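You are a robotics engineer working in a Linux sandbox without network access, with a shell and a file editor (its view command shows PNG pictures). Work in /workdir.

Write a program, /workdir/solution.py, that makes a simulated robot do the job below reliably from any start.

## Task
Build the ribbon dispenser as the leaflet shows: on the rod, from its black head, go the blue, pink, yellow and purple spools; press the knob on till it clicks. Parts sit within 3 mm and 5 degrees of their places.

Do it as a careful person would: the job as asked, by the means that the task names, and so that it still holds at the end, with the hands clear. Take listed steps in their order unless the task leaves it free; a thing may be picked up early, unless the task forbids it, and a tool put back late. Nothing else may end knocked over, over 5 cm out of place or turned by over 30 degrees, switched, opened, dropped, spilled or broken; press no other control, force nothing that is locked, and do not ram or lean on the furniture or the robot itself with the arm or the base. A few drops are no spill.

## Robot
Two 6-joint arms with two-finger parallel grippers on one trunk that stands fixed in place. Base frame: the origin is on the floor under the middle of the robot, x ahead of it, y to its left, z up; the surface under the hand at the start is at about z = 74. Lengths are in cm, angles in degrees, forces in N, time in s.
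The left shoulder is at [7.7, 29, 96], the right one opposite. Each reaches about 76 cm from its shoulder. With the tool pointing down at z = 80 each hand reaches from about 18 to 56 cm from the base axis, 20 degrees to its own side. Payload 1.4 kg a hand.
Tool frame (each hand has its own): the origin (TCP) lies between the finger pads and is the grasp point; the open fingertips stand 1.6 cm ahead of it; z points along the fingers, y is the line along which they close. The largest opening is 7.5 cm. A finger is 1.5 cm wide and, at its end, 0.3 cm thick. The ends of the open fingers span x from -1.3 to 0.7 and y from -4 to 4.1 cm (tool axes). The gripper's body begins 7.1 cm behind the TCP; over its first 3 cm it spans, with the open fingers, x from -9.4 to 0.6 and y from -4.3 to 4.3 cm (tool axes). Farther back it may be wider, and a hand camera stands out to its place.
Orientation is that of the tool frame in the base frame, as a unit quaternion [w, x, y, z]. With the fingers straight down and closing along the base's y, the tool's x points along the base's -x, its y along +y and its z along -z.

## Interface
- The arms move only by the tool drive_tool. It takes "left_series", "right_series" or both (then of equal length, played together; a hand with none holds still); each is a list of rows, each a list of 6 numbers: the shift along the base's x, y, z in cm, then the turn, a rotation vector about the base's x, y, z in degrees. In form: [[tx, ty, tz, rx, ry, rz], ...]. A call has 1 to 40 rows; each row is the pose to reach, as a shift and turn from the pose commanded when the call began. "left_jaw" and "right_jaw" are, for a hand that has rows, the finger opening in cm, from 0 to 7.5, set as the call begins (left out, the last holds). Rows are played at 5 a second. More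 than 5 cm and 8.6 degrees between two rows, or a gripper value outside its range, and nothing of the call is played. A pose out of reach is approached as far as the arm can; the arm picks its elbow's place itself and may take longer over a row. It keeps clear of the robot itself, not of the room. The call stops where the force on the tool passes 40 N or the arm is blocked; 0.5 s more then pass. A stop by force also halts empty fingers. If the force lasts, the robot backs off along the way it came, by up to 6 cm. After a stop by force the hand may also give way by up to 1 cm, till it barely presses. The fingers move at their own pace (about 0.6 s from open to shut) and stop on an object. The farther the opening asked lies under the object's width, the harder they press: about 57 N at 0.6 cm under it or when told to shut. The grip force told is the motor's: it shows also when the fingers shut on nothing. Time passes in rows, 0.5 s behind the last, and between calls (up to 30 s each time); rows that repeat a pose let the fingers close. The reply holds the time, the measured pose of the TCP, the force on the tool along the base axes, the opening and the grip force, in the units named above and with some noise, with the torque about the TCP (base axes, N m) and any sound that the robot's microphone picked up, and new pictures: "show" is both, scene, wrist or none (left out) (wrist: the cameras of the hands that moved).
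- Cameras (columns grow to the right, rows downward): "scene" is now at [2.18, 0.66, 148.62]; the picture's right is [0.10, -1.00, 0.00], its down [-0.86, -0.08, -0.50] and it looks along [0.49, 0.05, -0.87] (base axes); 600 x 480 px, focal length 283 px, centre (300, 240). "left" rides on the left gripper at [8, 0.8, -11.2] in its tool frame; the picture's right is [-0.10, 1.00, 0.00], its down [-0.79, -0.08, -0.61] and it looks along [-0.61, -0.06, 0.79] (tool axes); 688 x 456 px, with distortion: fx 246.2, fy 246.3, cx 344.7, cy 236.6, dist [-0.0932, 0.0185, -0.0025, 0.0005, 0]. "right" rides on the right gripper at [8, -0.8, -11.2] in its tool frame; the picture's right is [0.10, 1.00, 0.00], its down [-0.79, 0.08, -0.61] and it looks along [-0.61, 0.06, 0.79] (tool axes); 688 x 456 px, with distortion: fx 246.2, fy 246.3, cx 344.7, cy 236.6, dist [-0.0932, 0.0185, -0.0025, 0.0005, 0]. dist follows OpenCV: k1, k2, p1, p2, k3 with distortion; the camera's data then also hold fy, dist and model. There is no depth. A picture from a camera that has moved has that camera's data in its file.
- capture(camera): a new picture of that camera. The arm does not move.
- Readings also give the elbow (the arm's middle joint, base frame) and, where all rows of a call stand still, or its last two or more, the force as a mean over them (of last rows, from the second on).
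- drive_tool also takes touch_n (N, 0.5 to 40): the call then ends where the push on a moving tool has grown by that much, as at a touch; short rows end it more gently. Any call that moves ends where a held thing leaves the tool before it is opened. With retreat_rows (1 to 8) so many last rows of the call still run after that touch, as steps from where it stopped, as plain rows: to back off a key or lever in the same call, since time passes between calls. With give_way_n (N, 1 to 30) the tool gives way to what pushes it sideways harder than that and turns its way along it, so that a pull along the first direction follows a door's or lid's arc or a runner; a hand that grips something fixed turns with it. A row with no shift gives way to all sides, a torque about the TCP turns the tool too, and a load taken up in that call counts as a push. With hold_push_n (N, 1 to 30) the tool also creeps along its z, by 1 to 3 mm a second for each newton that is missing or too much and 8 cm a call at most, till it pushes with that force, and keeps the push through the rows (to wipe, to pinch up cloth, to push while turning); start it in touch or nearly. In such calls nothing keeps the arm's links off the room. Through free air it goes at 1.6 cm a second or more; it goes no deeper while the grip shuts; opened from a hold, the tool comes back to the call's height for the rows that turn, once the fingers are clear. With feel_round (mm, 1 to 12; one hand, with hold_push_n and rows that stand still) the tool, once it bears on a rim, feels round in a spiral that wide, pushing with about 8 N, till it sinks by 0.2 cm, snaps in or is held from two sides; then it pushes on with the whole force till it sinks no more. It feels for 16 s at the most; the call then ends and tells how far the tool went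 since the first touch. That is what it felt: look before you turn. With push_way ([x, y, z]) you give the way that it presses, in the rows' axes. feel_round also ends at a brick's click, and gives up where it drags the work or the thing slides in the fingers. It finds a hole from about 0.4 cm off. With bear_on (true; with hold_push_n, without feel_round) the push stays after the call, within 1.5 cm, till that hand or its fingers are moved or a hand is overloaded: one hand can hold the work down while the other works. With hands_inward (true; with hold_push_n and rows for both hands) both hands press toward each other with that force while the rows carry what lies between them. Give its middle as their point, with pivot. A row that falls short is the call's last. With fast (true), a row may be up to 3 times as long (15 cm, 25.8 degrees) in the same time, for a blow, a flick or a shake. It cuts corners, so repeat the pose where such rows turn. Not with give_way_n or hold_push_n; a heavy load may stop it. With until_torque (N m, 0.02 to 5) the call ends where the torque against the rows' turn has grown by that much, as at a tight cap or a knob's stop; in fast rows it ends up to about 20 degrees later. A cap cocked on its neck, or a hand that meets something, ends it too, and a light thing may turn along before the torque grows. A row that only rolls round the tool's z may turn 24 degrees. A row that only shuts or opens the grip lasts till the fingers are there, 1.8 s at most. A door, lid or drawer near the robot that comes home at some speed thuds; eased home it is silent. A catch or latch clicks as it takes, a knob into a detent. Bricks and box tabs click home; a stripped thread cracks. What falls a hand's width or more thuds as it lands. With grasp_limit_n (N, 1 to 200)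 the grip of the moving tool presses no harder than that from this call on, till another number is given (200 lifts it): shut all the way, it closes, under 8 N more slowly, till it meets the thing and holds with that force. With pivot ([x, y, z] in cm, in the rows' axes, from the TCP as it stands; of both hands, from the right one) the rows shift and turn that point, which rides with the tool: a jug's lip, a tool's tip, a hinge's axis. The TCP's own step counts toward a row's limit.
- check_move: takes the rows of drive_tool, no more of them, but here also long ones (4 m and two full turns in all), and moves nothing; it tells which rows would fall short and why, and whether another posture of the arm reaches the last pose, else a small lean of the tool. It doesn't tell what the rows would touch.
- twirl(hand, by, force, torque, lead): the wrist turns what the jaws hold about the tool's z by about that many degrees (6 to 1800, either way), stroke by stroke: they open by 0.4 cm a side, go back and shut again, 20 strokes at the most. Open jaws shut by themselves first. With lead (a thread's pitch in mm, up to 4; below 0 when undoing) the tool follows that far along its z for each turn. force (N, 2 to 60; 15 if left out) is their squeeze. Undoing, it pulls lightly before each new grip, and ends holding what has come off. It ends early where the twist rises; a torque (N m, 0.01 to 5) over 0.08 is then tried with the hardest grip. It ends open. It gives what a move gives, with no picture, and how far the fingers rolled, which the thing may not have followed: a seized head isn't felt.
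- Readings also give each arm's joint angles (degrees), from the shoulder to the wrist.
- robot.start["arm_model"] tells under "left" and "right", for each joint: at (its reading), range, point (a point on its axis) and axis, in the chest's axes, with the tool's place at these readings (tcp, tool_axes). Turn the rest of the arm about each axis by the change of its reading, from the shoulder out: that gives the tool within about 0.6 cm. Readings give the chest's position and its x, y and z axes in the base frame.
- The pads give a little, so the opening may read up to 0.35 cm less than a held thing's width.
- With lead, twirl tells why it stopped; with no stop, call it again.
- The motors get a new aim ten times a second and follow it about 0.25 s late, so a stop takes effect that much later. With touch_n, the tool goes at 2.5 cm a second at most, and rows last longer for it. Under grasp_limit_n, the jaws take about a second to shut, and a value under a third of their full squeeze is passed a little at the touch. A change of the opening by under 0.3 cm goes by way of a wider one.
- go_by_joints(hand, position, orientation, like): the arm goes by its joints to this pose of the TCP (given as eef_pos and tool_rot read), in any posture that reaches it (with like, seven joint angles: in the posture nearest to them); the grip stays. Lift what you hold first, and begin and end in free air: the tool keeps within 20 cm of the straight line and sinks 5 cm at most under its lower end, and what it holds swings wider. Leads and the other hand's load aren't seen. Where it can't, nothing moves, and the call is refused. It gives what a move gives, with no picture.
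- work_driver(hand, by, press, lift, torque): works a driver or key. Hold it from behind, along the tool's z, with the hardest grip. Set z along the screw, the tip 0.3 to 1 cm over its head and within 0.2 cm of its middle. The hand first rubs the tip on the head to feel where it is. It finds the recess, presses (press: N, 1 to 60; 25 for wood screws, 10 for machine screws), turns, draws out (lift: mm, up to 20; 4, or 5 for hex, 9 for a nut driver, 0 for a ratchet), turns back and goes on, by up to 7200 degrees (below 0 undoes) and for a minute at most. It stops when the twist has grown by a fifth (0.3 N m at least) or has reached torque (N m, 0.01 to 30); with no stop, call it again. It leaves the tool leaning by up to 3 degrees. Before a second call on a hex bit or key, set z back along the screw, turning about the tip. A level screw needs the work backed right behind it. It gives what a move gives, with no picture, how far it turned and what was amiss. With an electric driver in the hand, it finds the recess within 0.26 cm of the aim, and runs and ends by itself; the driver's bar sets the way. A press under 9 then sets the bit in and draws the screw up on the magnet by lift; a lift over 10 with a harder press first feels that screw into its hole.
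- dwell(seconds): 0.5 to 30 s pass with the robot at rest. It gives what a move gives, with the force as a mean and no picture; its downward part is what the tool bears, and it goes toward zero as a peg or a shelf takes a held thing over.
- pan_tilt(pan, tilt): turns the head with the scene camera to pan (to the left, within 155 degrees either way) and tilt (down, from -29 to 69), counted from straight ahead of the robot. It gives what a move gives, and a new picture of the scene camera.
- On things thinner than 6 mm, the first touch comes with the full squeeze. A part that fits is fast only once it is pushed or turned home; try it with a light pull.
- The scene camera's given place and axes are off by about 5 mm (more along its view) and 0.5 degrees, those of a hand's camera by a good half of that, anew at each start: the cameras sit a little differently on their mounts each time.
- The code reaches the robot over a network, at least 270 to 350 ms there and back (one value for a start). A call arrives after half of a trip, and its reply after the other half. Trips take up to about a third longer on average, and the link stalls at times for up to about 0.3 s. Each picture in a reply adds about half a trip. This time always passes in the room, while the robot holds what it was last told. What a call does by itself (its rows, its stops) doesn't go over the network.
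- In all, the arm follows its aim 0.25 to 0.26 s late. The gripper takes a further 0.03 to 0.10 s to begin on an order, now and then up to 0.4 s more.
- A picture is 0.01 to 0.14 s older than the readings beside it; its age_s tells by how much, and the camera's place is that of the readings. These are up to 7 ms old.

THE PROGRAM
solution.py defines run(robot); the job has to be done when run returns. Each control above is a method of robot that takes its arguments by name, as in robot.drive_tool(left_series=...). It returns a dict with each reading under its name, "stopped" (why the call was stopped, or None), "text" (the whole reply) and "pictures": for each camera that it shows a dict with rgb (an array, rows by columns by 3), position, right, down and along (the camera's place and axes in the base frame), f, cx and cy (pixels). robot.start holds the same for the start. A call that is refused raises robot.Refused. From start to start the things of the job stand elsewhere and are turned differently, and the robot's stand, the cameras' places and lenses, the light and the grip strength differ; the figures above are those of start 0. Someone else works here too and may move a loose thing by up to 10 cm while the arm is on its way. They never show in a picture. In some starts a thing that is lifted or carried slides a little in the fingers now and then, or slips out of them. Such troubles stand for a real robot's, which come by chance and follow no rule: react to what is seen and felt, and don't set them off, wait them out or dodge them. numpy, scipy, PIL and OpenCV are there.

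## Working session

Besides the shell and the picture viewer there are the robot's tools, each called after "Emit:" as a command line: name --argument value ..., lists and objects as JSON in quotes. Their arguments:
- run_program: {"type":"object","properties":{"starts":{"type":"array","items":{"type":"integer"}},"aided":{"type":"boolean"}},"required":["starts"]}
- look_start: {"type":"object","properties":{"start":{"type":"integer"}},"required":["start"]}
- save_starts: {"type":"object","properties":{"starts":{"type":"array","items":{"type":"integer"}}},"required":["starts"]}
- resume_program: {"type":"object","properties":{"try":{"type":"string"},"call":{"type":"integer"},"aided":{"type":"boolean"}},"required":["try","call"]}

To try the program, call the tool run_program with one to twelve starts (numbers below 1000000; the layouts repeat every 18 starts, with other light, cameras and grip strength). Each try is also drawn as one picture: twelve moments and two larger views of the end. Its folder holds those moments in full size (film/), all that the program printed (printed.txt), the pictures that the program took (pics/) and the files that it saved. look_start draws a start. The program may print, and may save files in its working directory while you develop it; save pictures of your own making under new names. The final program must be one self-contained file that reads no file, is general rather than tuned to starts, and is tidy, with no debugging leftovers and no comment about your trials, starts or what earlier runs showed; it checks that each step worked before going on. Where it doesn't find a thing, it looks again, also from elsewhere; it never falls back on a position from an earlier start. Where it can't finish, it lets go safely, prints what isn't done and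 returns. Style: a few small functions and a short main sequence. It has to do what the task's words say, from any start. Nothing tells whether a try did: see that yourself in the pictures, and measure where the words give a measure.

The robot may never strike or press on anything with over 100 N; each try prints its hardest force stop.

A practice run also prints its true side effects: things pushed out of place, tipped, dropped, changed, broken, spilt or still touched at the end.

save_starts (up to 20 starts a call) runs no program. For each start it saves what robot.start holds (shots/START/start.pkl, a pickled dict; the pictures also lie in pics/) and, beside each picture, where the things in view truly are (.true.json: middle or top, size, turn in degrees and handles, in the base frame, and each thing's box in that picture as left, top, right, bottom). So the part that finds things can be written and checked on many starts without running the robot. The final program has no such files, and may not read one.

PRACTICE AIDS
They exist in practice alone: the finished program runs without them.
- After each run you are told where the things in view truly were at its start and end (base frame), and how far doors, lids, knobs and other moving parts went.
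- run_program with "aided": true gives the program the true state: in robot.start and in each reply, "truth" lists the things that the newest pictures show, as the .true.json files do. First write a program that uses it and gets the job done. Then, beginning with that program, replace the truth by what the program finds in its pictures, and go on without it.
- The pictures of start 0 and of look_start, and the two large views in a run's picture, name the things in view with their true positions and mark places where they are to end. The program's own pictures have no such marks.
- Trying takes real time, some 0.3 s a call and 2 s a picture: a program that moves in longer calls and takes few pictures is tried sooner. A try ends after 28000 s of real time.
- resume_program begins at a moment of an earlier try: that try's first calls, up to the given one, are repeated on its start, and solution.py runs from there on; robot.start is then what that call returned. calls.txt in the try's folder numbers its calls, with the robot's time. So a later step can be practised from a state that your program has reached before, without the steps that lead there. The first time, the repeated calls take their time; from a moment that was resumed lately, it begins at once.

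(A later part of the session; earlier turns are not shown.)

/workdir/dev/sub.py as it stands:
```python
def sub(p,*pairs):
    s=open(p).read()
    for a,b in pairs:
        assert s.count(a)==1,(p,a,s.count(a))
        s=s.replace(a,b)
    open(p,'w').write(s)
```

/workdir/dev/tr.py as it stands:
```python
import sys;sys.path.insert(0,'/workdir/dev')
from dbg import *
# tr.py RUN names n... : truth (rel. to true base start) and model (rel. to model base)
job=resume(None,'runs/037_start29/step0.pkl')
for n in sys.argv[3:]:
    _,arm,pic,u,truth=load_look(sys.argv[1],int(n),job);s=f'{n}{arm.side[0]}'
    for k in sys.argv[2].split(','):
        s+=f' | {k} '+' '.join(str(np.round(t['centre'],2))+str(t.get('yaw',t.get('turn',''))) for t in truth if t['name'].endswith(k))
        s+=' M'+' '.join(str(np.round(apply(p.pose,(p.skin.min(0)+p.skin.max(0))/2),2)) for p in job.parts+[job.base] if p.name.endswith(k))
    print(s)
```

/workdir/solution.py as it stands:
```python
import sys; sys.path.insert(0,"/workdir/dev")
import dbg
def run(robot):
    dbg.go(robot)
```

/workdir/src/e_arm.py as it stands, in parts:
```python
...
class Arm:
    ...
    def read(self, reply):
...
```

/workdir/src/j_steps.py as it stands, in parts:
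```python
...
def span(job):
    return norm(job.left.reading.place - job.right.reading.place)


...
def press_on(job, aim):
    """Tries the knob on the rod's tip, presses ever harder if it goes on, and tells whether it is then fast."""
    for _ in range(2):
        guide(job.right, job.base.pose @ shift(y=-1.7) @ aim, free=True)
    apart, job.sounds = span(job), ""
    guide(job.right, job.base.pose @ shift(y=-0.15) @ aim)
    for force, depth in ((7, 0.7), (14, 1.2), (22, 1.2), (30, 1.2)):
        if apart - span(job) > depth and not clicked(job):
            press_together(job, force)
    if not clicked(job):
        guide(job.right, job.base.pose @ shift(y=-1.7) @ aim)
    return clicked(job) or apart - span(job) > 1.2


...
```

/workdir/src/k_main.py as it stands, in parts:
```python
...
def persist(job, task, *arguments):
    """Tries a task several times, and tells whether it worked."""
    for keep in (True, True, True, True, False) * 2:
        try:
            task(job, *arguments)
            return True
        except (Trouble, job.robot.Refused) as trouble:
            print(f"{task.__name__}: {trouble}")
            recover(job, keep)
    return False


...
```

Emit:
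run_program --starts '[18,19,40,23,25,31]' --aided true

```text
start 18: the program ran to its end; ended at 1214 s after 355 calls; force stops 0; side effects: none; picture: runs/042_start18/film.png
truly, at the start (base frame, cm): dispenser upright middle [45.0, 16.5, 80.0], turned -90.0 degrees; dispenser upright middle [45.0, 22.5, 80.0], turned -90.0 degrees; blue ribbon spool middle [46.0, -25.0, 75.9], turned -90.0 degrees; pink ribbon spool middle [37.5, -16.0, 75.9], turned -90.0 degrees; yellow ribbon spool middle [46.0, -16.0, 75.9], turned -90.0 degrees; purple ribbon spool middle [37.5, -25.0, 75.9], turned -90.0 degrees; steel spool rod middle [35.7, 23.1, 76.6], turned 0.0 degrees; dispenser handle middle [35.5, 2.0, 75.2], turned -90.0 degrees; red rod knob middle [35.5, -10.0, 75.5], turned -90.0 degrees; dispenser base middle [45.0, 0.0, 76.1], turned -90.0 degrees; ribbon project board middle [41.5, 0.0, 75.5], turned -90.0 degrees; red napkin middle [36.4, -49.5, 75.7], its own corners [[42.9, -39.8, 74.5], [38.7, -46.4, 74.0], [28.7, -59.0, 74.1], [40.9, -48.3, 77.8]], 28% lying open; dispenser leaflet middle [65.4, -4.3, 87.3], turned -89.0 degrees; folded cream t-shirt middle [57.3, -49.3, 77.1], turned -89.0 degrees; folded cream t-shirt middle [56.6, -48.8, 75.0], turned -91.0 degrees
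truly, at the end (base frame, cm): dispenser upright middle [45.0, -6.2, 80.6], turned -90.0 degrees; dispenser upright middle [45.0, 6.1, 80.6], turned -90.0 degrees; blue ribbon spool middle [45.0, 4.2, 79.7], turned 0.0 degrees; pink ribbon spool middle [45.0, 1.4, 79.7], turned 0.0 degrees; yellow ribbon spool middle [45.0, -1.5, 79.7], turned 0.0 degrees; purple ribbon spool middle [45.0, -4.3, 79.7], turned 0.0 degrees; steel spool rod middle [45.1, 0.3, 79.6], turned 0.0 degrees; dispenser handle middle [45.0, -0.1, 85.0], turned -90.0 degrees; red rod knob middle [45.1, -7.6, 79.6], turned 179.0 degrees; red napkin middle [36.4, -49.5, 75.7], its own corners [[42.9, -39.8, 74.5], [38.7, -46.4, 74.0], [28.7, -59.0, 74.1], [40.9, -48.3, 77.8]], 28% lying open; folded cream t-shirt middle [57.3, -49.3, 77.1], turned -89.0 degrees; folded cream t-shirt middle [56.6, -48.8, 75.0], turned -91.0 degrees

start 19: the program ran to its end; ended at 1259 s after 372 calls; force stops 0; side effects: none; picture: runs/042_start19/film.png
truly, at the start (base frame, cm): dispenser upright middle [55.0, 6.5, 80.0], turned -90.0 degrees; dispenser upright middle [55.0, 12.5, 80.0], turned -90.0 degrees; blue ribbon spool middle [56.0, -35.0, 75.9], turned -90.0 degrees; pink ribbon spool middle [47.5, -26.0, 75.9], turned -90.0 degrees; yellow ribbon spool middle [56.0, -26.0, 75.9], turned -90.0 degrees; purple ribbon spool middle [47.5, -35.0, 75.9], turned -90.0 degrees; steel spool rod middle [45.7, 13.1, 76.6], turned 0.0 degrees; dispenser handle middle [45.5, -8.0, 75.2], turned -90.0 degrees; red rod knob middle [45.5, -20.0, 75.5], turned -90.0 degrees; red napkin middle [46.4, -59.5, 75.7], its own corners [[52.9, -49.8, 74.5], [48.7, -56.4, 74.0], [38.7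, -69.0, 74.1], [50.9, -58.3, 77.8]], 28% lying open; ribbon project board middle [51.5, -10.0, 75.5], turned -90.0 degrees; dispenser base middle [55.0, -10.0, 76.1], turned -90.0 degrees
truly, at the end (base frame, cm): dispenser upright middle [55.0, -16.1, 80.6], turned -90.0 degrees; dispenser upright middle [55.0, -3.9, 80.6], turned -90.0 degrees; blue ribbon spool middle [55.0, -5.9, 79.7], turned 0.0 degrees; pink ribbon spool middle [55.0, -8.7, 79.7], turned 0.0 degrees; yellow ribbon spool middle [55.0, -11.4, 79.7], turned 0.0 degrees; purple ribbon spool middle [55.0, -14.2, 79.7], turned 0.0 degrees; steel spool rod middle [55.0, -9.7, 79.6], turned 0.0 degrees; dispenser handle middle [55.0, -10.0, 85.0], turned -90.0 degrees; red rod knob middle [55.0, -17.6, 79.6], turned -180.0 degrees; red napkin middle [46.4, -59.5, 75.7], its own corners [[52.9, -49.8, 74.5], [48.7, -56.4, 74.0], [38.7, -69.0, 74.1], [50.9, -58.3, 77.8]], 28% lying open

start 40: the program ran to its end; ended at 1211 s after 344 calls; force stops 0; side effects: none; picture: runs/042_start40/film.png
truly, at the start (base frame, cm): dispenser upright middle [45.0, 21.5, 80.0], turned -90.0 degrees; dispenser upright middle [45.0, 27.5, 80.0], turned -90.0 degrees; blue ribbon spool middle [46.0, -20.0, 75.9], turned -90.0 degrees; pink ribbon spool middle [37.5, -11.0, 75.9], turned -90.0 degrees; yellow ribbon spool middle [46.0, -11.0, 75.9], turned -90.0 degrees; purple ribbon spool middle [37.5, -20.0, 75.9], turned -90.0 degrees; steel spool rod middle [35.7, 28.1, 76.6], turned 0.0 degrees; dispenser handle middle [35.5, 7.0, 75.2], turned -90.0 degrees; red rod knob middle [35.5, -5.0, 75.5], turned -90.0 degrees; ribbon project board middle [41.5, 5.0, 75.5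], turned -90.0 degrees; dispenser base middle [45.0, 5.0, 76.1], turned -90.0 degrees; dispenser leaflet middle [67.1, 4.0, 87.3], turned -93.0 degrees; red napkin middle [36.4, -44.5, 75.7], its own corners [[42.9, -34.8, 74.5], [38.7, -41.4, 74.0], [28.7, -54.0, 74.1], [40.9, -43.3, 77.8]], 28% lying open
truly, at the end (base frame, cm): dispenser upright middle [45.0, -1.1, 80.6], turned -90.0 degrees; dispenser upright middle [45.0, 11.1, 80.6], turned -90.0 degrees; blue ribbon spool middle [45.0, 9.1, 79.7], turned 0.0 degrees; pink ribbon spool middle [45.0, 6.4, 79.7], turned 0.0 degrees; yellow ribbon spool middle [45.0, 3.5, 79.7], turned 0.0 degrees; purple ribbon spool middle [45.0, 0.8, 79.7], turned 0.0 degrees; steel spool rod middle [45.0, 5.4, 79.6], turned 0.0 degrees; dispenser handle middle [45.0, 5.0, 85.0], turned -90.0 degrees; red rod knob middle [45.0, -2.5, 79.6], turned 180.0 degrees; red napkin middle [36.4, -44.5, 75.7], its own corners [[42.9, -34.8, 74.5], [38.7, -41.4, 74.0], [28.7, -54.0, 74.1], [40.9, -43.3, 77.8]], 28% lying open; folded cream t-shirt middle [57.3, -44.3, 77.1], turned -89.0 degrees; folded cream t-shirt middle [56.6, -43.8, 75.0], turned -91.0 degrees

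start 23: the program ran to its end; ended at 1258 s after 378 calls; force stops 0; side effects: none; picture: runs/042_start23/film.png
truly, at the start (base frame, cm): dispenser upright middle [55.0, 21.5, 80.0], turned -90.0 degrees; dispenser upright middle [55.0, 27.5, 80.0], turned -90.0 degrees; blue ribbon spool middle [56.0, -20.0, 75.9], turned -90.0 degrees; pink ribbon spool middle [47.5, -11.0, 75.9], turned -90.0 degrees; yellow ribbon spool middle [56.0, -11.0, 75.9], turned -90.0 degrees; purple ribbon spool middle [47.5, -20.0, 75.9], turned -90.0 degrees; steel spool rod middle [45.7, 28.1, 76.6], turned 0.0 degrees; dispenser handle middle [45.5, 7.0, 75.2], turned -90.0 degrees; red rod knob middle [45.5, -5.0, 75.5], turned -90.0 degrees; red napkin middle [46.4, -44.5, 75.7], its own corners [[52.9, -34.8, 74.5], [48.7, -41.4, 74.0], [38.7, -54.0, 74.1], [50.9, -43.3, 77.8]], 28% lying open; ribbon project board middle [51.5, 5.0, 75.5], turned -90.0 degrees; dispenser base middle [55.0, 5.0, 76.1], turned -90.0 degrees; folded cream t-shirt middle [67.3, -44.3, 77.1], turned -89.0 degrees
truly, at the end (base frame, cm): dispenser upright middle [55.0, -1.1, 80.6], turned -90.0 degrees; dispenser upright middle [55.0, 11.1, 80.6], turned -90.0 degrees; blue ribbon spool middle [55.0, 9.0, 79.7], turned 0.0 degrees; pink ribbon spool middle [55.0, 6.3, 79.7], turned 0.0 degrees; yellow ribbon spool middle [55.0, 3.4, 79.7], turned 180.0 degrees; purple ribbon spool middle [55.0, 0.8, 79.7], turned 0.0 degrees; steel spool rod middle [55.0, 5.3, 79.6], turned -1.0 degrees; dispenser handle middle [55.0, 5.0, 85.0], turned -90.0 degrees; red rod knob middle [54.9, -2.6, 79.6], turned 179.0 degrees; red napkin middle [46.4, -44.5, 75.7], its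 own corners [[52.9, -34.8, 74.5], [48.7, -41.4, 74.0], [38.7, -54.0, 74.1], [50.9, -43.3, 77.8]], 28% lying open

start 25: the program ran to its end; ended at 1718 s after 471 calls; force stops 0; side effects: none; picture: runs/042_start25/film.png
truly, at the start (base frame, cm): dispenser upright middle [50.0, 26.5, 80.0], turned -90.0 degrees; dispenser upright middle [50.0, 32.5, 80.0], turned -90.0 degrees; blue ribbon spool middle [51.0, -15.0, 75.9], turned -90.0 degrees; pink ribbon spool middle [42.5, -6.0, 75.9], turned -90.0 degrees; yellow ribbon spool middle [51.0, -6.0, 75.9], turned -90.0 degrees; purple ribbon spool middle [42.5, -15.0, 75.9], turned -90.0 degrees; steel spool rod middle [40.7, 33.1, 76.6], turned 0.0 degrees; dispenser handle middle [40.5, 12.0, 75.2], turned -90.0 degrees; red rod knob middle [40.5, 0.0, 75.5], turned -90.0 degrees; red napkin middle [41.4, -39.5, 75.7], its own corners [[48.0, -29.8, 74.5], [43.7, -36.4, 74.0], [33.7, -49.0, 74.1], [45.9, -38.3, 77.8]], 28% lying open; folded cream t-shirt middle [62.3, -39.3, 77.1], turned -89.0 degrees; folded cream t-shirt middle [61.7, -38.8, 75.0], turned -91.0 degrees
truly, at the end (base frame, cm): dispenser upright middle [50.0, 3.9, 80.6], turned -90.0 degrees; dispenser upright middle [50.0, 16.1, 80.6], turned -90.0 degrees; blue ribbon spool middle [50.0, 14.2, 79.7], turned 0.0 degrees; pink ribbon spool middle [50.0, 11.5, 79.7], turned 0.0 degrees; yellow ribbon spool middle [50.0, 8.6, 79.7], turned 0.0 degrees; purple ribbon spool middle [50.0, 5.9, 79.7], turned 0.0 degrees; steel spool rod middle [50.0, 10.4, 79.6], turned 1.0 degrees; dispenser handle middle [50.0, 10.1, 85.0], turned -90.0 degrees; red rod knob middle [50.0, 2.5, 79.6], turned 1.0 degrees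; red napkin middle [41.4, -39.5, 75.7], its own corners [[48.0, -29.8, 74.5], [43.7, -36.4, 74.0], [33.7, -49.0, 74.1], [45.9, -38.3, 77.8]], 28% lying open; folded cream t-shirt middle [62.3, -39.3, 77.1], turned -89.0 degrees; folded cream t-shirt middle [61.7, -38.8, 75.0], turned -91.0 degrees; ribbon project board middle [46.5, 10.0, 75.5], turned -90.0 degrees

start 31: the program ran to its end; ended at 1300 s after 369 calls; force stops 0; side effects: none; picture: runs/042_start31/film.png
truly, at the start (base frame, cm): dispenser upright middle [40.0, 26.5, 80.0], turned -90.0 degrees; dispenser upright middle [40.0, 32.5, 80.0], turned -90.0 degrees; blue ribbon spool middle [41.0, -15.0, 75.9], turned -90.0 degrees; pink ribbon spool middle [32.5, -6.0, 75.9], turned -90.0 degrees; yellow ribbon spool middle [41.0, -6.0, 75.9], turned -90.0 degrees; purple ribbon spool middle [32.5, -15.0, 75.9], turned -90.0 degrees; steel spool rod middle [30.7, 33.2, 76.6], turned 0.0 degrees; dispenser handle middle [21.3, 22.6, 74.6], turned 86.0 degrees; red rod knob middle [30.5, 0.0, 75.5], turned -90.0 degrees; dispenser base middle [40.0, 10.0, 76.1], turned -90.0 degrees; ribbon project board middle [36.5, 10.0, 75.5], turned -90.0 degrees; dispenser leaflet middle [62.2, 1.8, 87.3], turned -93.0 degrees; red napkin middle [31.4, -39.5, 75.7], its own corners [[38.0, -29.7, 74.5], [33.7, -36.4, 74.0], [23.8, -49.0, 74.1], [35.9, -38.3, 77.8]], 28% lying open
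truly, at the end (base frame, cm): dispenser upright middle [40.0, 3.9, 80.6], turned -90.0 degrees; dispenser upright middle [40.0, 16.1, 80.6], turned -90.0 degrees; blue ribbon spool middle [40.0, 14.3, 79.7], turned 0.0 degrees; pink ribbon spool middle [40.0, 11.5, 79.7], turned -180.0 degrees; yellow ribbon spool middle [40.0, 8.5, 79.7], turned 0.0 degrees; purple ribbon spool middle [40.0, 5.7, 79.7], turned 0.0 degrees; steel spool rod middle [40.0, 10.3, 79.6], turned 0.0 degrees; dispenser handle middle [40.0, 10.0, 85.0], turned -90.0 degrees; red rod knob middle [40.0, 2.4, 79.6], turned 180.0 degrees; red napkin middle [31.4, -39.5, 75.7], its own corners [[38.0, -29.7, 74.5], [33.7, -36.4, 74.0], [23.8, -49.0, 74.1], [35.9, -38.3, 77.8]], 28% lying open; folded cream t-shirt middle [52.3, -39.3, 77.1], turned -89.0 degrees; folded cream t-shirt middle [51.7, -38.7, 75.0], turned -91.0 degrees; ribbon project board middle [36.5, 10.0, 75.5], turned -90.0 degrees; dispenser base middle [40.0, 10.0, 76.1], turned -90.0 degrees
```

```bash
cd /workdir; dev/s2 042_start18 042_start19 042_start40 042_start23 042_start25 042_start31 | cut -c1-230; for r in 18 19 40 23 25 31; do echo $r $(grep "span\|snap" runs/042_start$r/log.txt | tr -s ' ' | cut -c1-40); cat runs/042_start$r/printed.txt; done
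```

```text
== 042_start18
390: FOLLOW base 31 .02 .52 [.01 .15 .02 .75 .21 .44]
403:set_rod: the rod is out of line
584:The dispenser is built.
 0:13 1:44 2:75 3:102 4:129 5:157 6:185 7:202 8:285 9:318 10:322 11:347 12:350
575:STEP 12 look_over True call 350 t1198 cpu263 peg-6.11 peg6.14 bl4.18 pi1.44 ye-1.40 pu-4.24 ro6.60 kn-7.46 ha-.02 | R-6.2 L6.1
4 x 574:GAUGE [4.18, 1.44, -1.4, -4.24] R-6.2 L6.1 bl4.2 pi1.4 ye-1.5 pu-4.3 l rod.3 andle-.1 knob-7.6
== 042_start19
164: FOLLOW yellow spool 161 .04 .65 [2.15 2.71 .06 .72 -.65 -3.94]
583:The dispenser is built.
 0:13 1:46 2:82 3:111 4:140 5:169 6:199 7:230 8:275 9:311 10:330 11:363 12:367
574:STEP 12 look_over True call 367 t1244 cpu230 peg-6.05 peg6.08 bl4.02 pi1.30 ye-1.38 pu-4.20 ro6.57 kn-7.47 ha.02 | R6.1 bl4.1 
6 x 573:GAUGE [4.02, 1.3, -1.38, -4.2] R6.1 bl4.1 pi1.3 ye-1.4 pu-4.2 l rod.3 andle.0 knob-7.6
== 042_start40
554:The dispenser is built.
 0:13 1:48 2:82 3:110 4:137 5:165 6:195 7:212 8:257 9:287 10:310 11:335 12:338
545:STEP 12 look_over True call 338 t1194 cpu256 peg-6.03 peg6.11 bl4.16 pi1.42 ye-1.46 pu-4.16 ro6.70 kn-7.45 ha.04 | R-6.1 L6.1 
5 x 544:GAUGE [4.16, 1.42, -1.46, -4.16] R-6.1 L6.1 bl4.1 pi1.4 ye-1.5 pu-4.2 l rod.4 andle.0 knob-7.5
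== 042_start23
547:set_handle: the handle is not where it should be
602:The dispenser is built.
 0:12 1:46 2:79 3:113 4:140 5:170 6:203 7:206 8:254 9:286 10:309 11:369 12:372
593:STEP 12 look_over True call 372 t1240 cpu264 peg-6.11 peg6.07 bl4.00 pi1.26 ye-1.52 pu-4.20 ro6.54 kn-7.54 ha.04 | R-6.1 L6.1 
4 x 592:GAUGE [4.0, 1.26, -1.52, -4.2] R-6.1 L6.1 bl4.0 pi1.3 ye-1.6 pu-4.2 l rod.3 andle.0 knob-7.6
== 042_start25
124: FOLLOW rod 81 .11 .11 [-40.87 -39.58 -1076.67 -89.72 -.57 -.56]
202:set_spool: the blue spool slipped out of the fingers
253: [142] drive_tool ["right hand out of reach, approached as far as the arm can: row 2 (row 2: the arm can't take that pose from
644: FOLLOW handle 149 .02 .02 [-40.44 -11.98 -1075.21 .04 -.36 .66]
646:set_handle: the handle is no longer where it was
741:The dispenser is built.
 0:12 1:50 2:85 3:158 4:184 5:213 6:248 7:285 8:333 9:367 10:405 11:462 12:465
732:STEP 12 look_over True call 465 t1700 cpu350 peg-6.05 peg6.05 bl4.18 pi1.48 ye-1.36 pu-4.10 ro6.67 kn-7.45 ha.04 | L6.1 bl4.2 
7 x 731:GAUGE [4.18, 1.48, -1.36, -4.1] L6.1 bl4.2 pi1.5 ye-1.4 pu-4.1 l rod.4 andle.1 knob-7.5
== 042_start31
220:set_spool: the pink spool slipped out of the fingers
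534: [329] drive_tool ["left hand out of reach, approached as far as the arm can: row 19 (row 19: the arm would meet the robot's b
593:The dispenser is built.
 0:13 1:44 2:84 3:113 4:160 5:188 6:220 7:223 8:273 9:305 10:326 11:360 12:363
584:STEP 12 look_over True call 363 t1282 cpu281 peg-6.08 peg6.10 bl4.24 pi1.50 ye-1.50 pu-4.22 ro6.49 kn-7.56 ha-.01 | L6.1 bl4.3
4 x 583:GAUGE [4.24, 1.5, -1.5, -4.22] L6.1 bl4.3 pi1.5 ye-1.5 pu-4.3 l rod.3 andle.0 knob-7.6
18 span 18.17 [-0. -1.66 0.02] span 16.65 [-0. -0.16 -0.01] [313] drive_tool ['heard: snap'] span 16.16 [-0.02 0.15 -0.09]
19 span 18.27 [ 0.14 -1.61 0.14] span 17.02 [ 0.01 -0.2 -0.04] [306] drive_tool ['heard: snap'] span 16.28 [ 0.08 0.17 -0.04]
40 span 17.38 [-0.01 -1.65 0.04] span 15.90 [ 0.08 -0.19 -0.04] [282] drive_tool ['heard: snap'] span 15.44 [ 0.08 0.16 -0.03]
23 span 17.99 [ 0.07 -1.66 0.13] span 16.56 [-0.03 -0.2 0. ] [281] drive_tool ['heard: snap'] span 15.86 [-0.02 0.22 -0.1 ]
25 span 18.15 [ 0.15 -1.7 0.08] span 16.60 [-0.01 -0.16 -0.03] [362] drive_tool ['heard: snap'] span 16.04 [ 0.04 0.19 -0.05]
31 span 17.89 [-0.04 -1.77 -0.1 ] span 16.30 [ 0. -0.16 -0.02] [300] drive_tool ['heard: snap'] span 15.97 [ 0.01 0.09 -0.15]
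```

View /workdir/runs/042_start25/film.png

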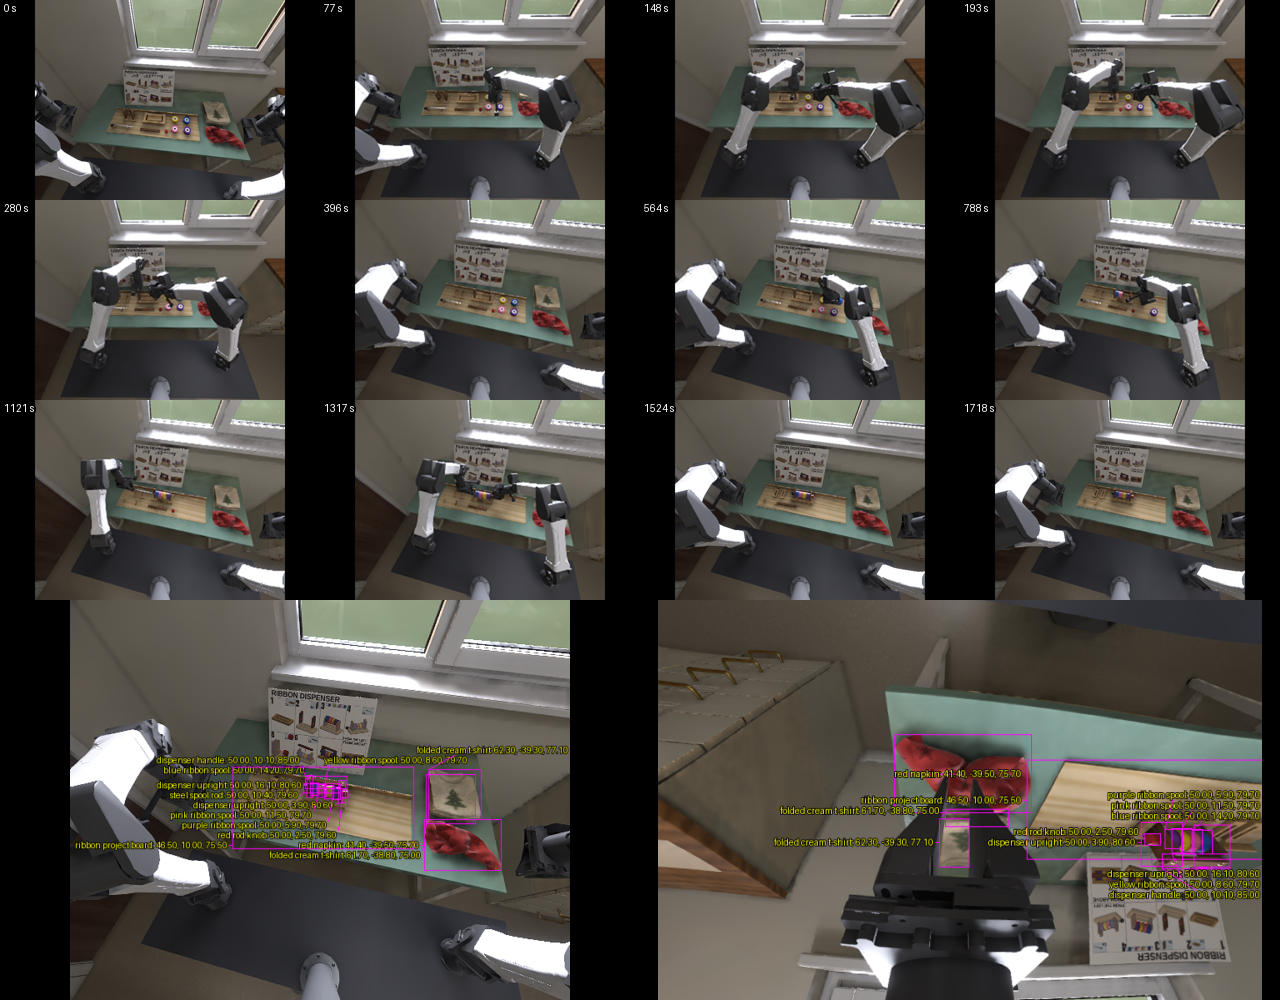

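```bash
cd /workdir && W=150 dev/q 042_start18 368 404; python dev/tr.py 042_start18 rod,base $(dev/q 042_start18 368 404 | grep -o "^ \[[0-9]*\] look" | tr -dc '0-9\n' | tr '\n' ' ') | cut -c1-130; W=150 dev/q 042_start23 505 548 | grep -v inhand
```

```text
 tip (-.4,) [.01 -.1 -.45] [3.46 -.02 0]
feed upright 
 [224] look r [-.01 .01 0 .01 -.02 -.1] boar 242/.66 base 203/.58 base 203/.58 upri 31/.78 upri 69/.69
 [225] look l [-.08 -.03 .02 .02 -.04 -.09] boar 133/.64 base 34/.77 base 34/.77 upri 0/.00 upri 0/.00
 inhand rod [-.09 .03 -.02 .49 .41 -.01] 
 tip (.8, .0) [-.16 -.08 .83] [3.46 -.04 0]
feed upright 
 [228] look r [.01 -.01 0 -.04 0 -.01] boar 240/.66 base 201/.59 base 201/.59 upri 36/.74 upri 70/.70
 [229] look l [.05 .07 -.01 0 -.03 .26] boar 117/.67 base 40/.74 base 40/.74 upri 0/.00 upri 1/.29
 inhand rod [-.09 .03 -.02 .5 .42 -.01] 
 tip (2.2, 1.6) [.02 0 2.11] [3.48 -.04 0]
 [231] look r [-.01 .01 .27 -.21 .11 .1] boar 147/.71 base 149/.64 base 149/.64
feed upright 
 [233] look r [.02 -.04 .02 .08 .08 .01] boar 143/.72 base 154/.66 base 154/.66 upri 68/.74 upri 67/.64
spot camera base 
 True .31 [3.61 0 .02 .62 .05 .54]
 FOLLOW base 31 .02 .52 [.01 .15 .02 .75 .21 .44]
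 [234] look l [.03 .08 -.1 .16 .7 -.07] boar 117/.65 base 31/.52 base 31/.52 upri 0/.00 upri 111/.43
 tip (-.4,) [-.04 -.07 -.45] [3.6 .05 .02]
feed upright 
 [236] look r [0 -.03 .01 -.03 .08 -.11] boar 142/.72 base 149/.67 base 149/.67 upri 64/.75 upri 69/.68
 [237] look l [-.04 -.05 0 -.05 -.18 0] boar 115/.66 base 13/.13 base 13/.13 upri 0/.00 upri 100/.52
 tip (.8, .0) [-.01 .01 .79] [3.59 .05 .01]
feed upright 
 [240] look r [0 -.04 .02 -.01 .11 -.04] boar 141/.72 base 150/.68 base 150/.68 upri 70/.63 upri 67/.62
 [241] look l [.12 .22 0 .07 .11 .13] boar 113/.62 base 1/.32 base 1/.32 upri 0/.00 upri 76/.51
set_rod: the rod is out of line
224r | rod [44.8 13.8 79.8]2.0 M[45.32 13.78 79.8 ] | base [45.   0.  76.1]-90.0 M[45.3  -0.17 76.17]
225l | rod [44.8 13.8 79.8]2.0 M[45.24 13.74 79.81] | base [45.   0.  76.1]-90.0 M[45.32 -0.18 76.17]
228r | rod [45.  12.6 79.8]1.0 M[45.34 12.39 79.89] | base [45.   0.  76.1]-90.0 M[45.32 -0.17 76.17]
229l | rod [45.  12.6 79.8]1.0 M[45.42 12.46 79.88] | base [45.   0.  76.1]-90.0 M[45.34 -0.18 76.17]
231r | rod [45.  12.6 79.8]2.0 M[45.46 12.45 79.87] | base [45.   0.  76.1]-90.0 M[45.37 -0.2  76.17]
233r | rod [45.1  3.  79.8]2.0 M[45.52  2.81 79.89] | base [45.   0.  76.1]-90.0 M[45.39 -0.27 76.17]
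234l | rod [45.1  3.  79.8]2.0 M[45.53  2.88 79.77] | base [45.   0.  76.1]-90.0 M[45.46 -0.11 76.2 ]
236r | rod [45.1  1.8 79.9]4.0 M[45.5   1.72 79.86] | base [45.   0.  76.1]-90.0 M[45.39 -0.2  76.21]
237l | rod [45.1  1.8 79.9]4.0 M[45.46  1.68 79.87] | base [45.   0.  76.1]-90.0 M[45.45 -0.12 76.18]
240r | rod [45.1  1.  79.7]-1.0 M[45.35  0.69 79.36] | base [45.   0.  76.1]-90.0 M[45.41 -0.2  76.18]
241l | rod [45.1  1.  79.7]-1.0 M[45.48  0.91 79.35] | base [45.   0.  76.1]-90.0 M[45.47 -0.17 76.17]
 [318] look l [-.14 0 .07 -.22 .1 -.02] boar 99/.67 base 0/.00 hand 81/.63
 [321] look r [.06 -.03 -.06 .02 .13 .31] boar 247/.78 base 171/.60 base 171/.60 hand 101/.41 upri 79/.62 upri 75/.53
 [323] look l [0 -.04 -.11 .04 .03 .2] boar 94/.66 base 0/.00 hand 80/.73
 [324] look r [.02 .02 0 .06 .04 -.04] boar 247/.77 base 178/.55 hand 103/.47
 miss handle [.04 -.04 .34 -.3 -.69 -.26]
 [326] look l [-.03 -.07 .07 .01 -.24 -.05] boar 93/.67 base 0/.00 hand 76/.66
 [327] look r [0 .01 .01 -.09 .02 .07] boar 247/.77 base 179/.55 hand 103/.47
 miss handle [-.1 .15 -.29 .24 .57 .03]
 [329] look l [-.02 0 .02 .04 -.01 .09] boar 96/.68 base 0/.00 hand 79/.70
 [330] look r [.02 0 .01 -.02 .05 .02] boar 246/.76 base 179/.51 hand 104/.46
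 miss handle [-.05 -.03 -.07 .03 .25 -.07]
 [333] look l [.06 -.19 -.12 .27 .27 -.08] boar 89/.59 base 0/.00 hand 72/.74
 [334] look r [.03 0 -.02 -.03 .02 0] boar 247/.77 base 180/.54 hand 100/.58
 miss handle [.06 .12 .3 -.44 -.72 .21]
 [336] look l [-.01 -.13 .08 .02 -.03 .03] boar 92/.57 base 0/.00 hand 81/.69
 [337] look r [.01 .01 0 .08 0 .03] boar 246/.79 base 176/.56 hand 100/.53
 miss handle [.03 .08 -.18 -.11 -.06 -.03]
 [339] look l [.01 -.04 0 .12 .03 .01] boar 91/.55 base 0/.00 hand 76/.73
 [340] look r [.01 0 -.03 -.01 .02 0] boar 246/.77 base 177/.54 hand 100/.55
 miss handle [.03 0 0 -.1 -.09 -.01]
 [343] look r [.01 0 -.01 0 -.01 -.01] boar 246/.77 base 176/.55 hand 94/.54 upri 62/.63 upri 51/.77
 miss handle [-.12 .86 -1.02 3.74 .41 .42]
set_handle: the handle is not where it should be
```

```bash
cd /workdir && python - <<'E'
import sys;sys.path.insert(0,'dev')
from sub import sub
sub('src/j_steps.py',('((7, 0.7), (14, 1.2), (22, 1.2), (30, 1.2))','((7, 0.75), (14, 1.35), (22, 1.35), (30, 1.35))'),
('apart - span(job) > 1.2','apart - span(job) > 1.35'))
sub('src/k_main.py',('except (Trouble, job.robot.Refused) as trouble','except (Trouble, job.robot.Refused, ValueError) as trouble'))
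E
dev/build; awk 'length>120{print FILENAME":"FNR": "$0}' src/*.py; python - <<'E'
import ast,re,collections
t=open('/workdir/solution.py').read();tree=ast.parse(t)
names=collections.Counter(re.findall(r'[A-Za-z_]\w*',t))
for n in ast.walk(tree):
    if isinstance(n,(ast.FunctionDef,ast.ClassDef)) and names[n.name]<2:print('unused',n.name)
    if isinstance(n,ast.Name) and isinstance(n.ctx,ast.Store) and names[n.id]<2:print('unused var',n.id,n.lineno)
    if isinstance(n,ast.Attribute) and isinstance(n.ctx,ast.Store) and len(re.findall(r'\.'+n.attr+r'\b',t))<2:print('unused attr',n.attr,n.lineno)
    if isinstance(n,ast.FunctionDef):
        used={x.id for x in ast.walk(n) if isinstance(x,ast.Name) and isinstance(x.ctx,ast.Load)}
        for a in [a.arg for a in n.args.args]+[x.id for x in ast.walk(n) if isinstance(x,ast.Name) and isinstance(x.ctx,ast.Store)]:
            if a not in used and a not in('_','self'):print('unused local',n.name,a)
        if n.end_lineno-n.lineno>30:print('long',n.name,n.end_lineno-n.lineno)
E
grep -n "#" solution.py | grep -v "# ----" | cut -c1-170
```

```text
1961 lines
src/c_tracker.py:218:             found.append((edges.weight @ edges.nearest(slopes @ change, 1.0)[1] / (edges.weight.sum() + 1), frame.local))
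src/e_arm.py:173:                        for c, width in [*zip(across, itertools.repeat(jaw or self.width)), *zip(across, [self.width] * 4)])
src/e_arm.py:192:         return [self.chain.pose(np.array([np.interp(at, lengths, joint) for joint in np.transpose(stops)])) for at in eased]
src/f_job.py:75:                              odd_grips(2.38, [shift(z=-0.9)], 0.9) + odd_grips(0.8, [shift(z=z) for z in (3, 6, 9)], 1.35))
src/f_job.py:154:                 peg = edges.weight * edges.lit * (edges.owner == self.scene.frames.index(part)) * np.isin(edges.solid, (1, 2))
src/f_job.py:171:         flat, rays = seen[..., :2] / np.maximum(seen[..., 2:], 0.1), places[5:18:3, 5:18:3].reshape(-1, 3) - camera.place
src/f_job.py:185:         middle = thing.parent.pose if thing.parent.name.endswith("hand") else shift(*apply(thing.pose, thing.skin.mean(0)))
src/g_find.py:123:             for move in [shift(x, y) for x in (-1, 0, 1) for y in (-1, 0, 1)] if stands_round(part, rest) else spins(10):
src/g_find.py:144:         cells = tuple(np.moveaxis((np.clip(spots, -self.SIZE, self.SIZE) + self.SIZE) / self.CELL + 0.5, -1, 0).astype(int))
src/g_find.py:183:     for eye, rays in ((view.eye, view.rays[random.choice(patch, 200)]) for view in views[-3:] for patch in view.patches):
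src/h_choose.py:49:         options.append((abs(turned) / 30 + abs(dipped) / 25 + 3 * (dipped < -12) + farther / 6 + abs(aside) / 60 + abs(below - 14) / 40,
src/i_handle.py:61:     job.scene.put(part, arm.tool, centred @ goal @ inv(hold.grip.tool), ((0.15, 0.08, 0.15), (0.7, 3, 0.7)), arm.tool.pose)
src/j_steps.py:66:     stand_by(job, helper, apply(part.home, [(x, -0.6 * arm.sign, 2.5) for x in (-2.5, 0, 2.5)]), 60 * arm.sign, 35, part)
src/j_steps.py:79:     home, beside = shift(y=y - part.home[1, 3]) @ part.home, min((spool.local[1, 3] for spool in seated), default=SLOT_Y)
unused run
long __init__ 43
274:        self.shown, self.match = 0, 0.0  # how much edge the last picture should show, and the share found
276:        self.right_way_round = 0.0  # how much speaks against its two ends being mixed up
317:TINT = np.array([[0.2, 1, 0], [0.2, -1, 1], [0.2, 0, -1]])  # from log RGB to brightness and two hues
364:        self.lit = np.ones(len(self.flat))  # an edge in deep shadow need not show
516:JOINTS = [0, 1, 3, 4, 5, 6]  # the readings that belong to joints that move
578:STICTION = np.array([0.2, 0.35, -0.45, 0.5, 0.5, 0.5])  # how far each joint may rest off its command
579:GIRTH = (5, 5, 6, 4, 4, 3.5)  # the arm's radius at each joint
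598:        self.hold, self.bound_for = None, []  # how it took its last part, and where it is to go with it
599:        self.clear = self.aim  # where it last was in free air
601:        scene.fit(self.camera, Picture(start["pictures"][side]), [self.camera], tries=12)  # on its own fingers
787:PLATE = (16.3, 84.8)  # the x and z of the edge of the robot's mounting plate, from which the hands are kept
788:POOR = 4  # the cost of a grip that will do to carry a part, but not to fit it
789:RESTING = ((0.4, 0.4, 0.05), (1, 1, 4))  # the doubt about a thing that lies on a level surface
826:        self.elbow_room, self.least_room = 2.8, 0.3  # how far the arms keep apart, and a hand from things
1380:        yield from (job.base.pose @ shift(0, 1.5, 3.5) @ way @ shift(z=-HOLE_Z) for way in ways[:12])  # on the cradle
1645:SLIDING = grips(5.2, shift(z=-0.2), (108, 100, 116, 92, 124), 1.15)  # these touch neither neighbour of a spool
```

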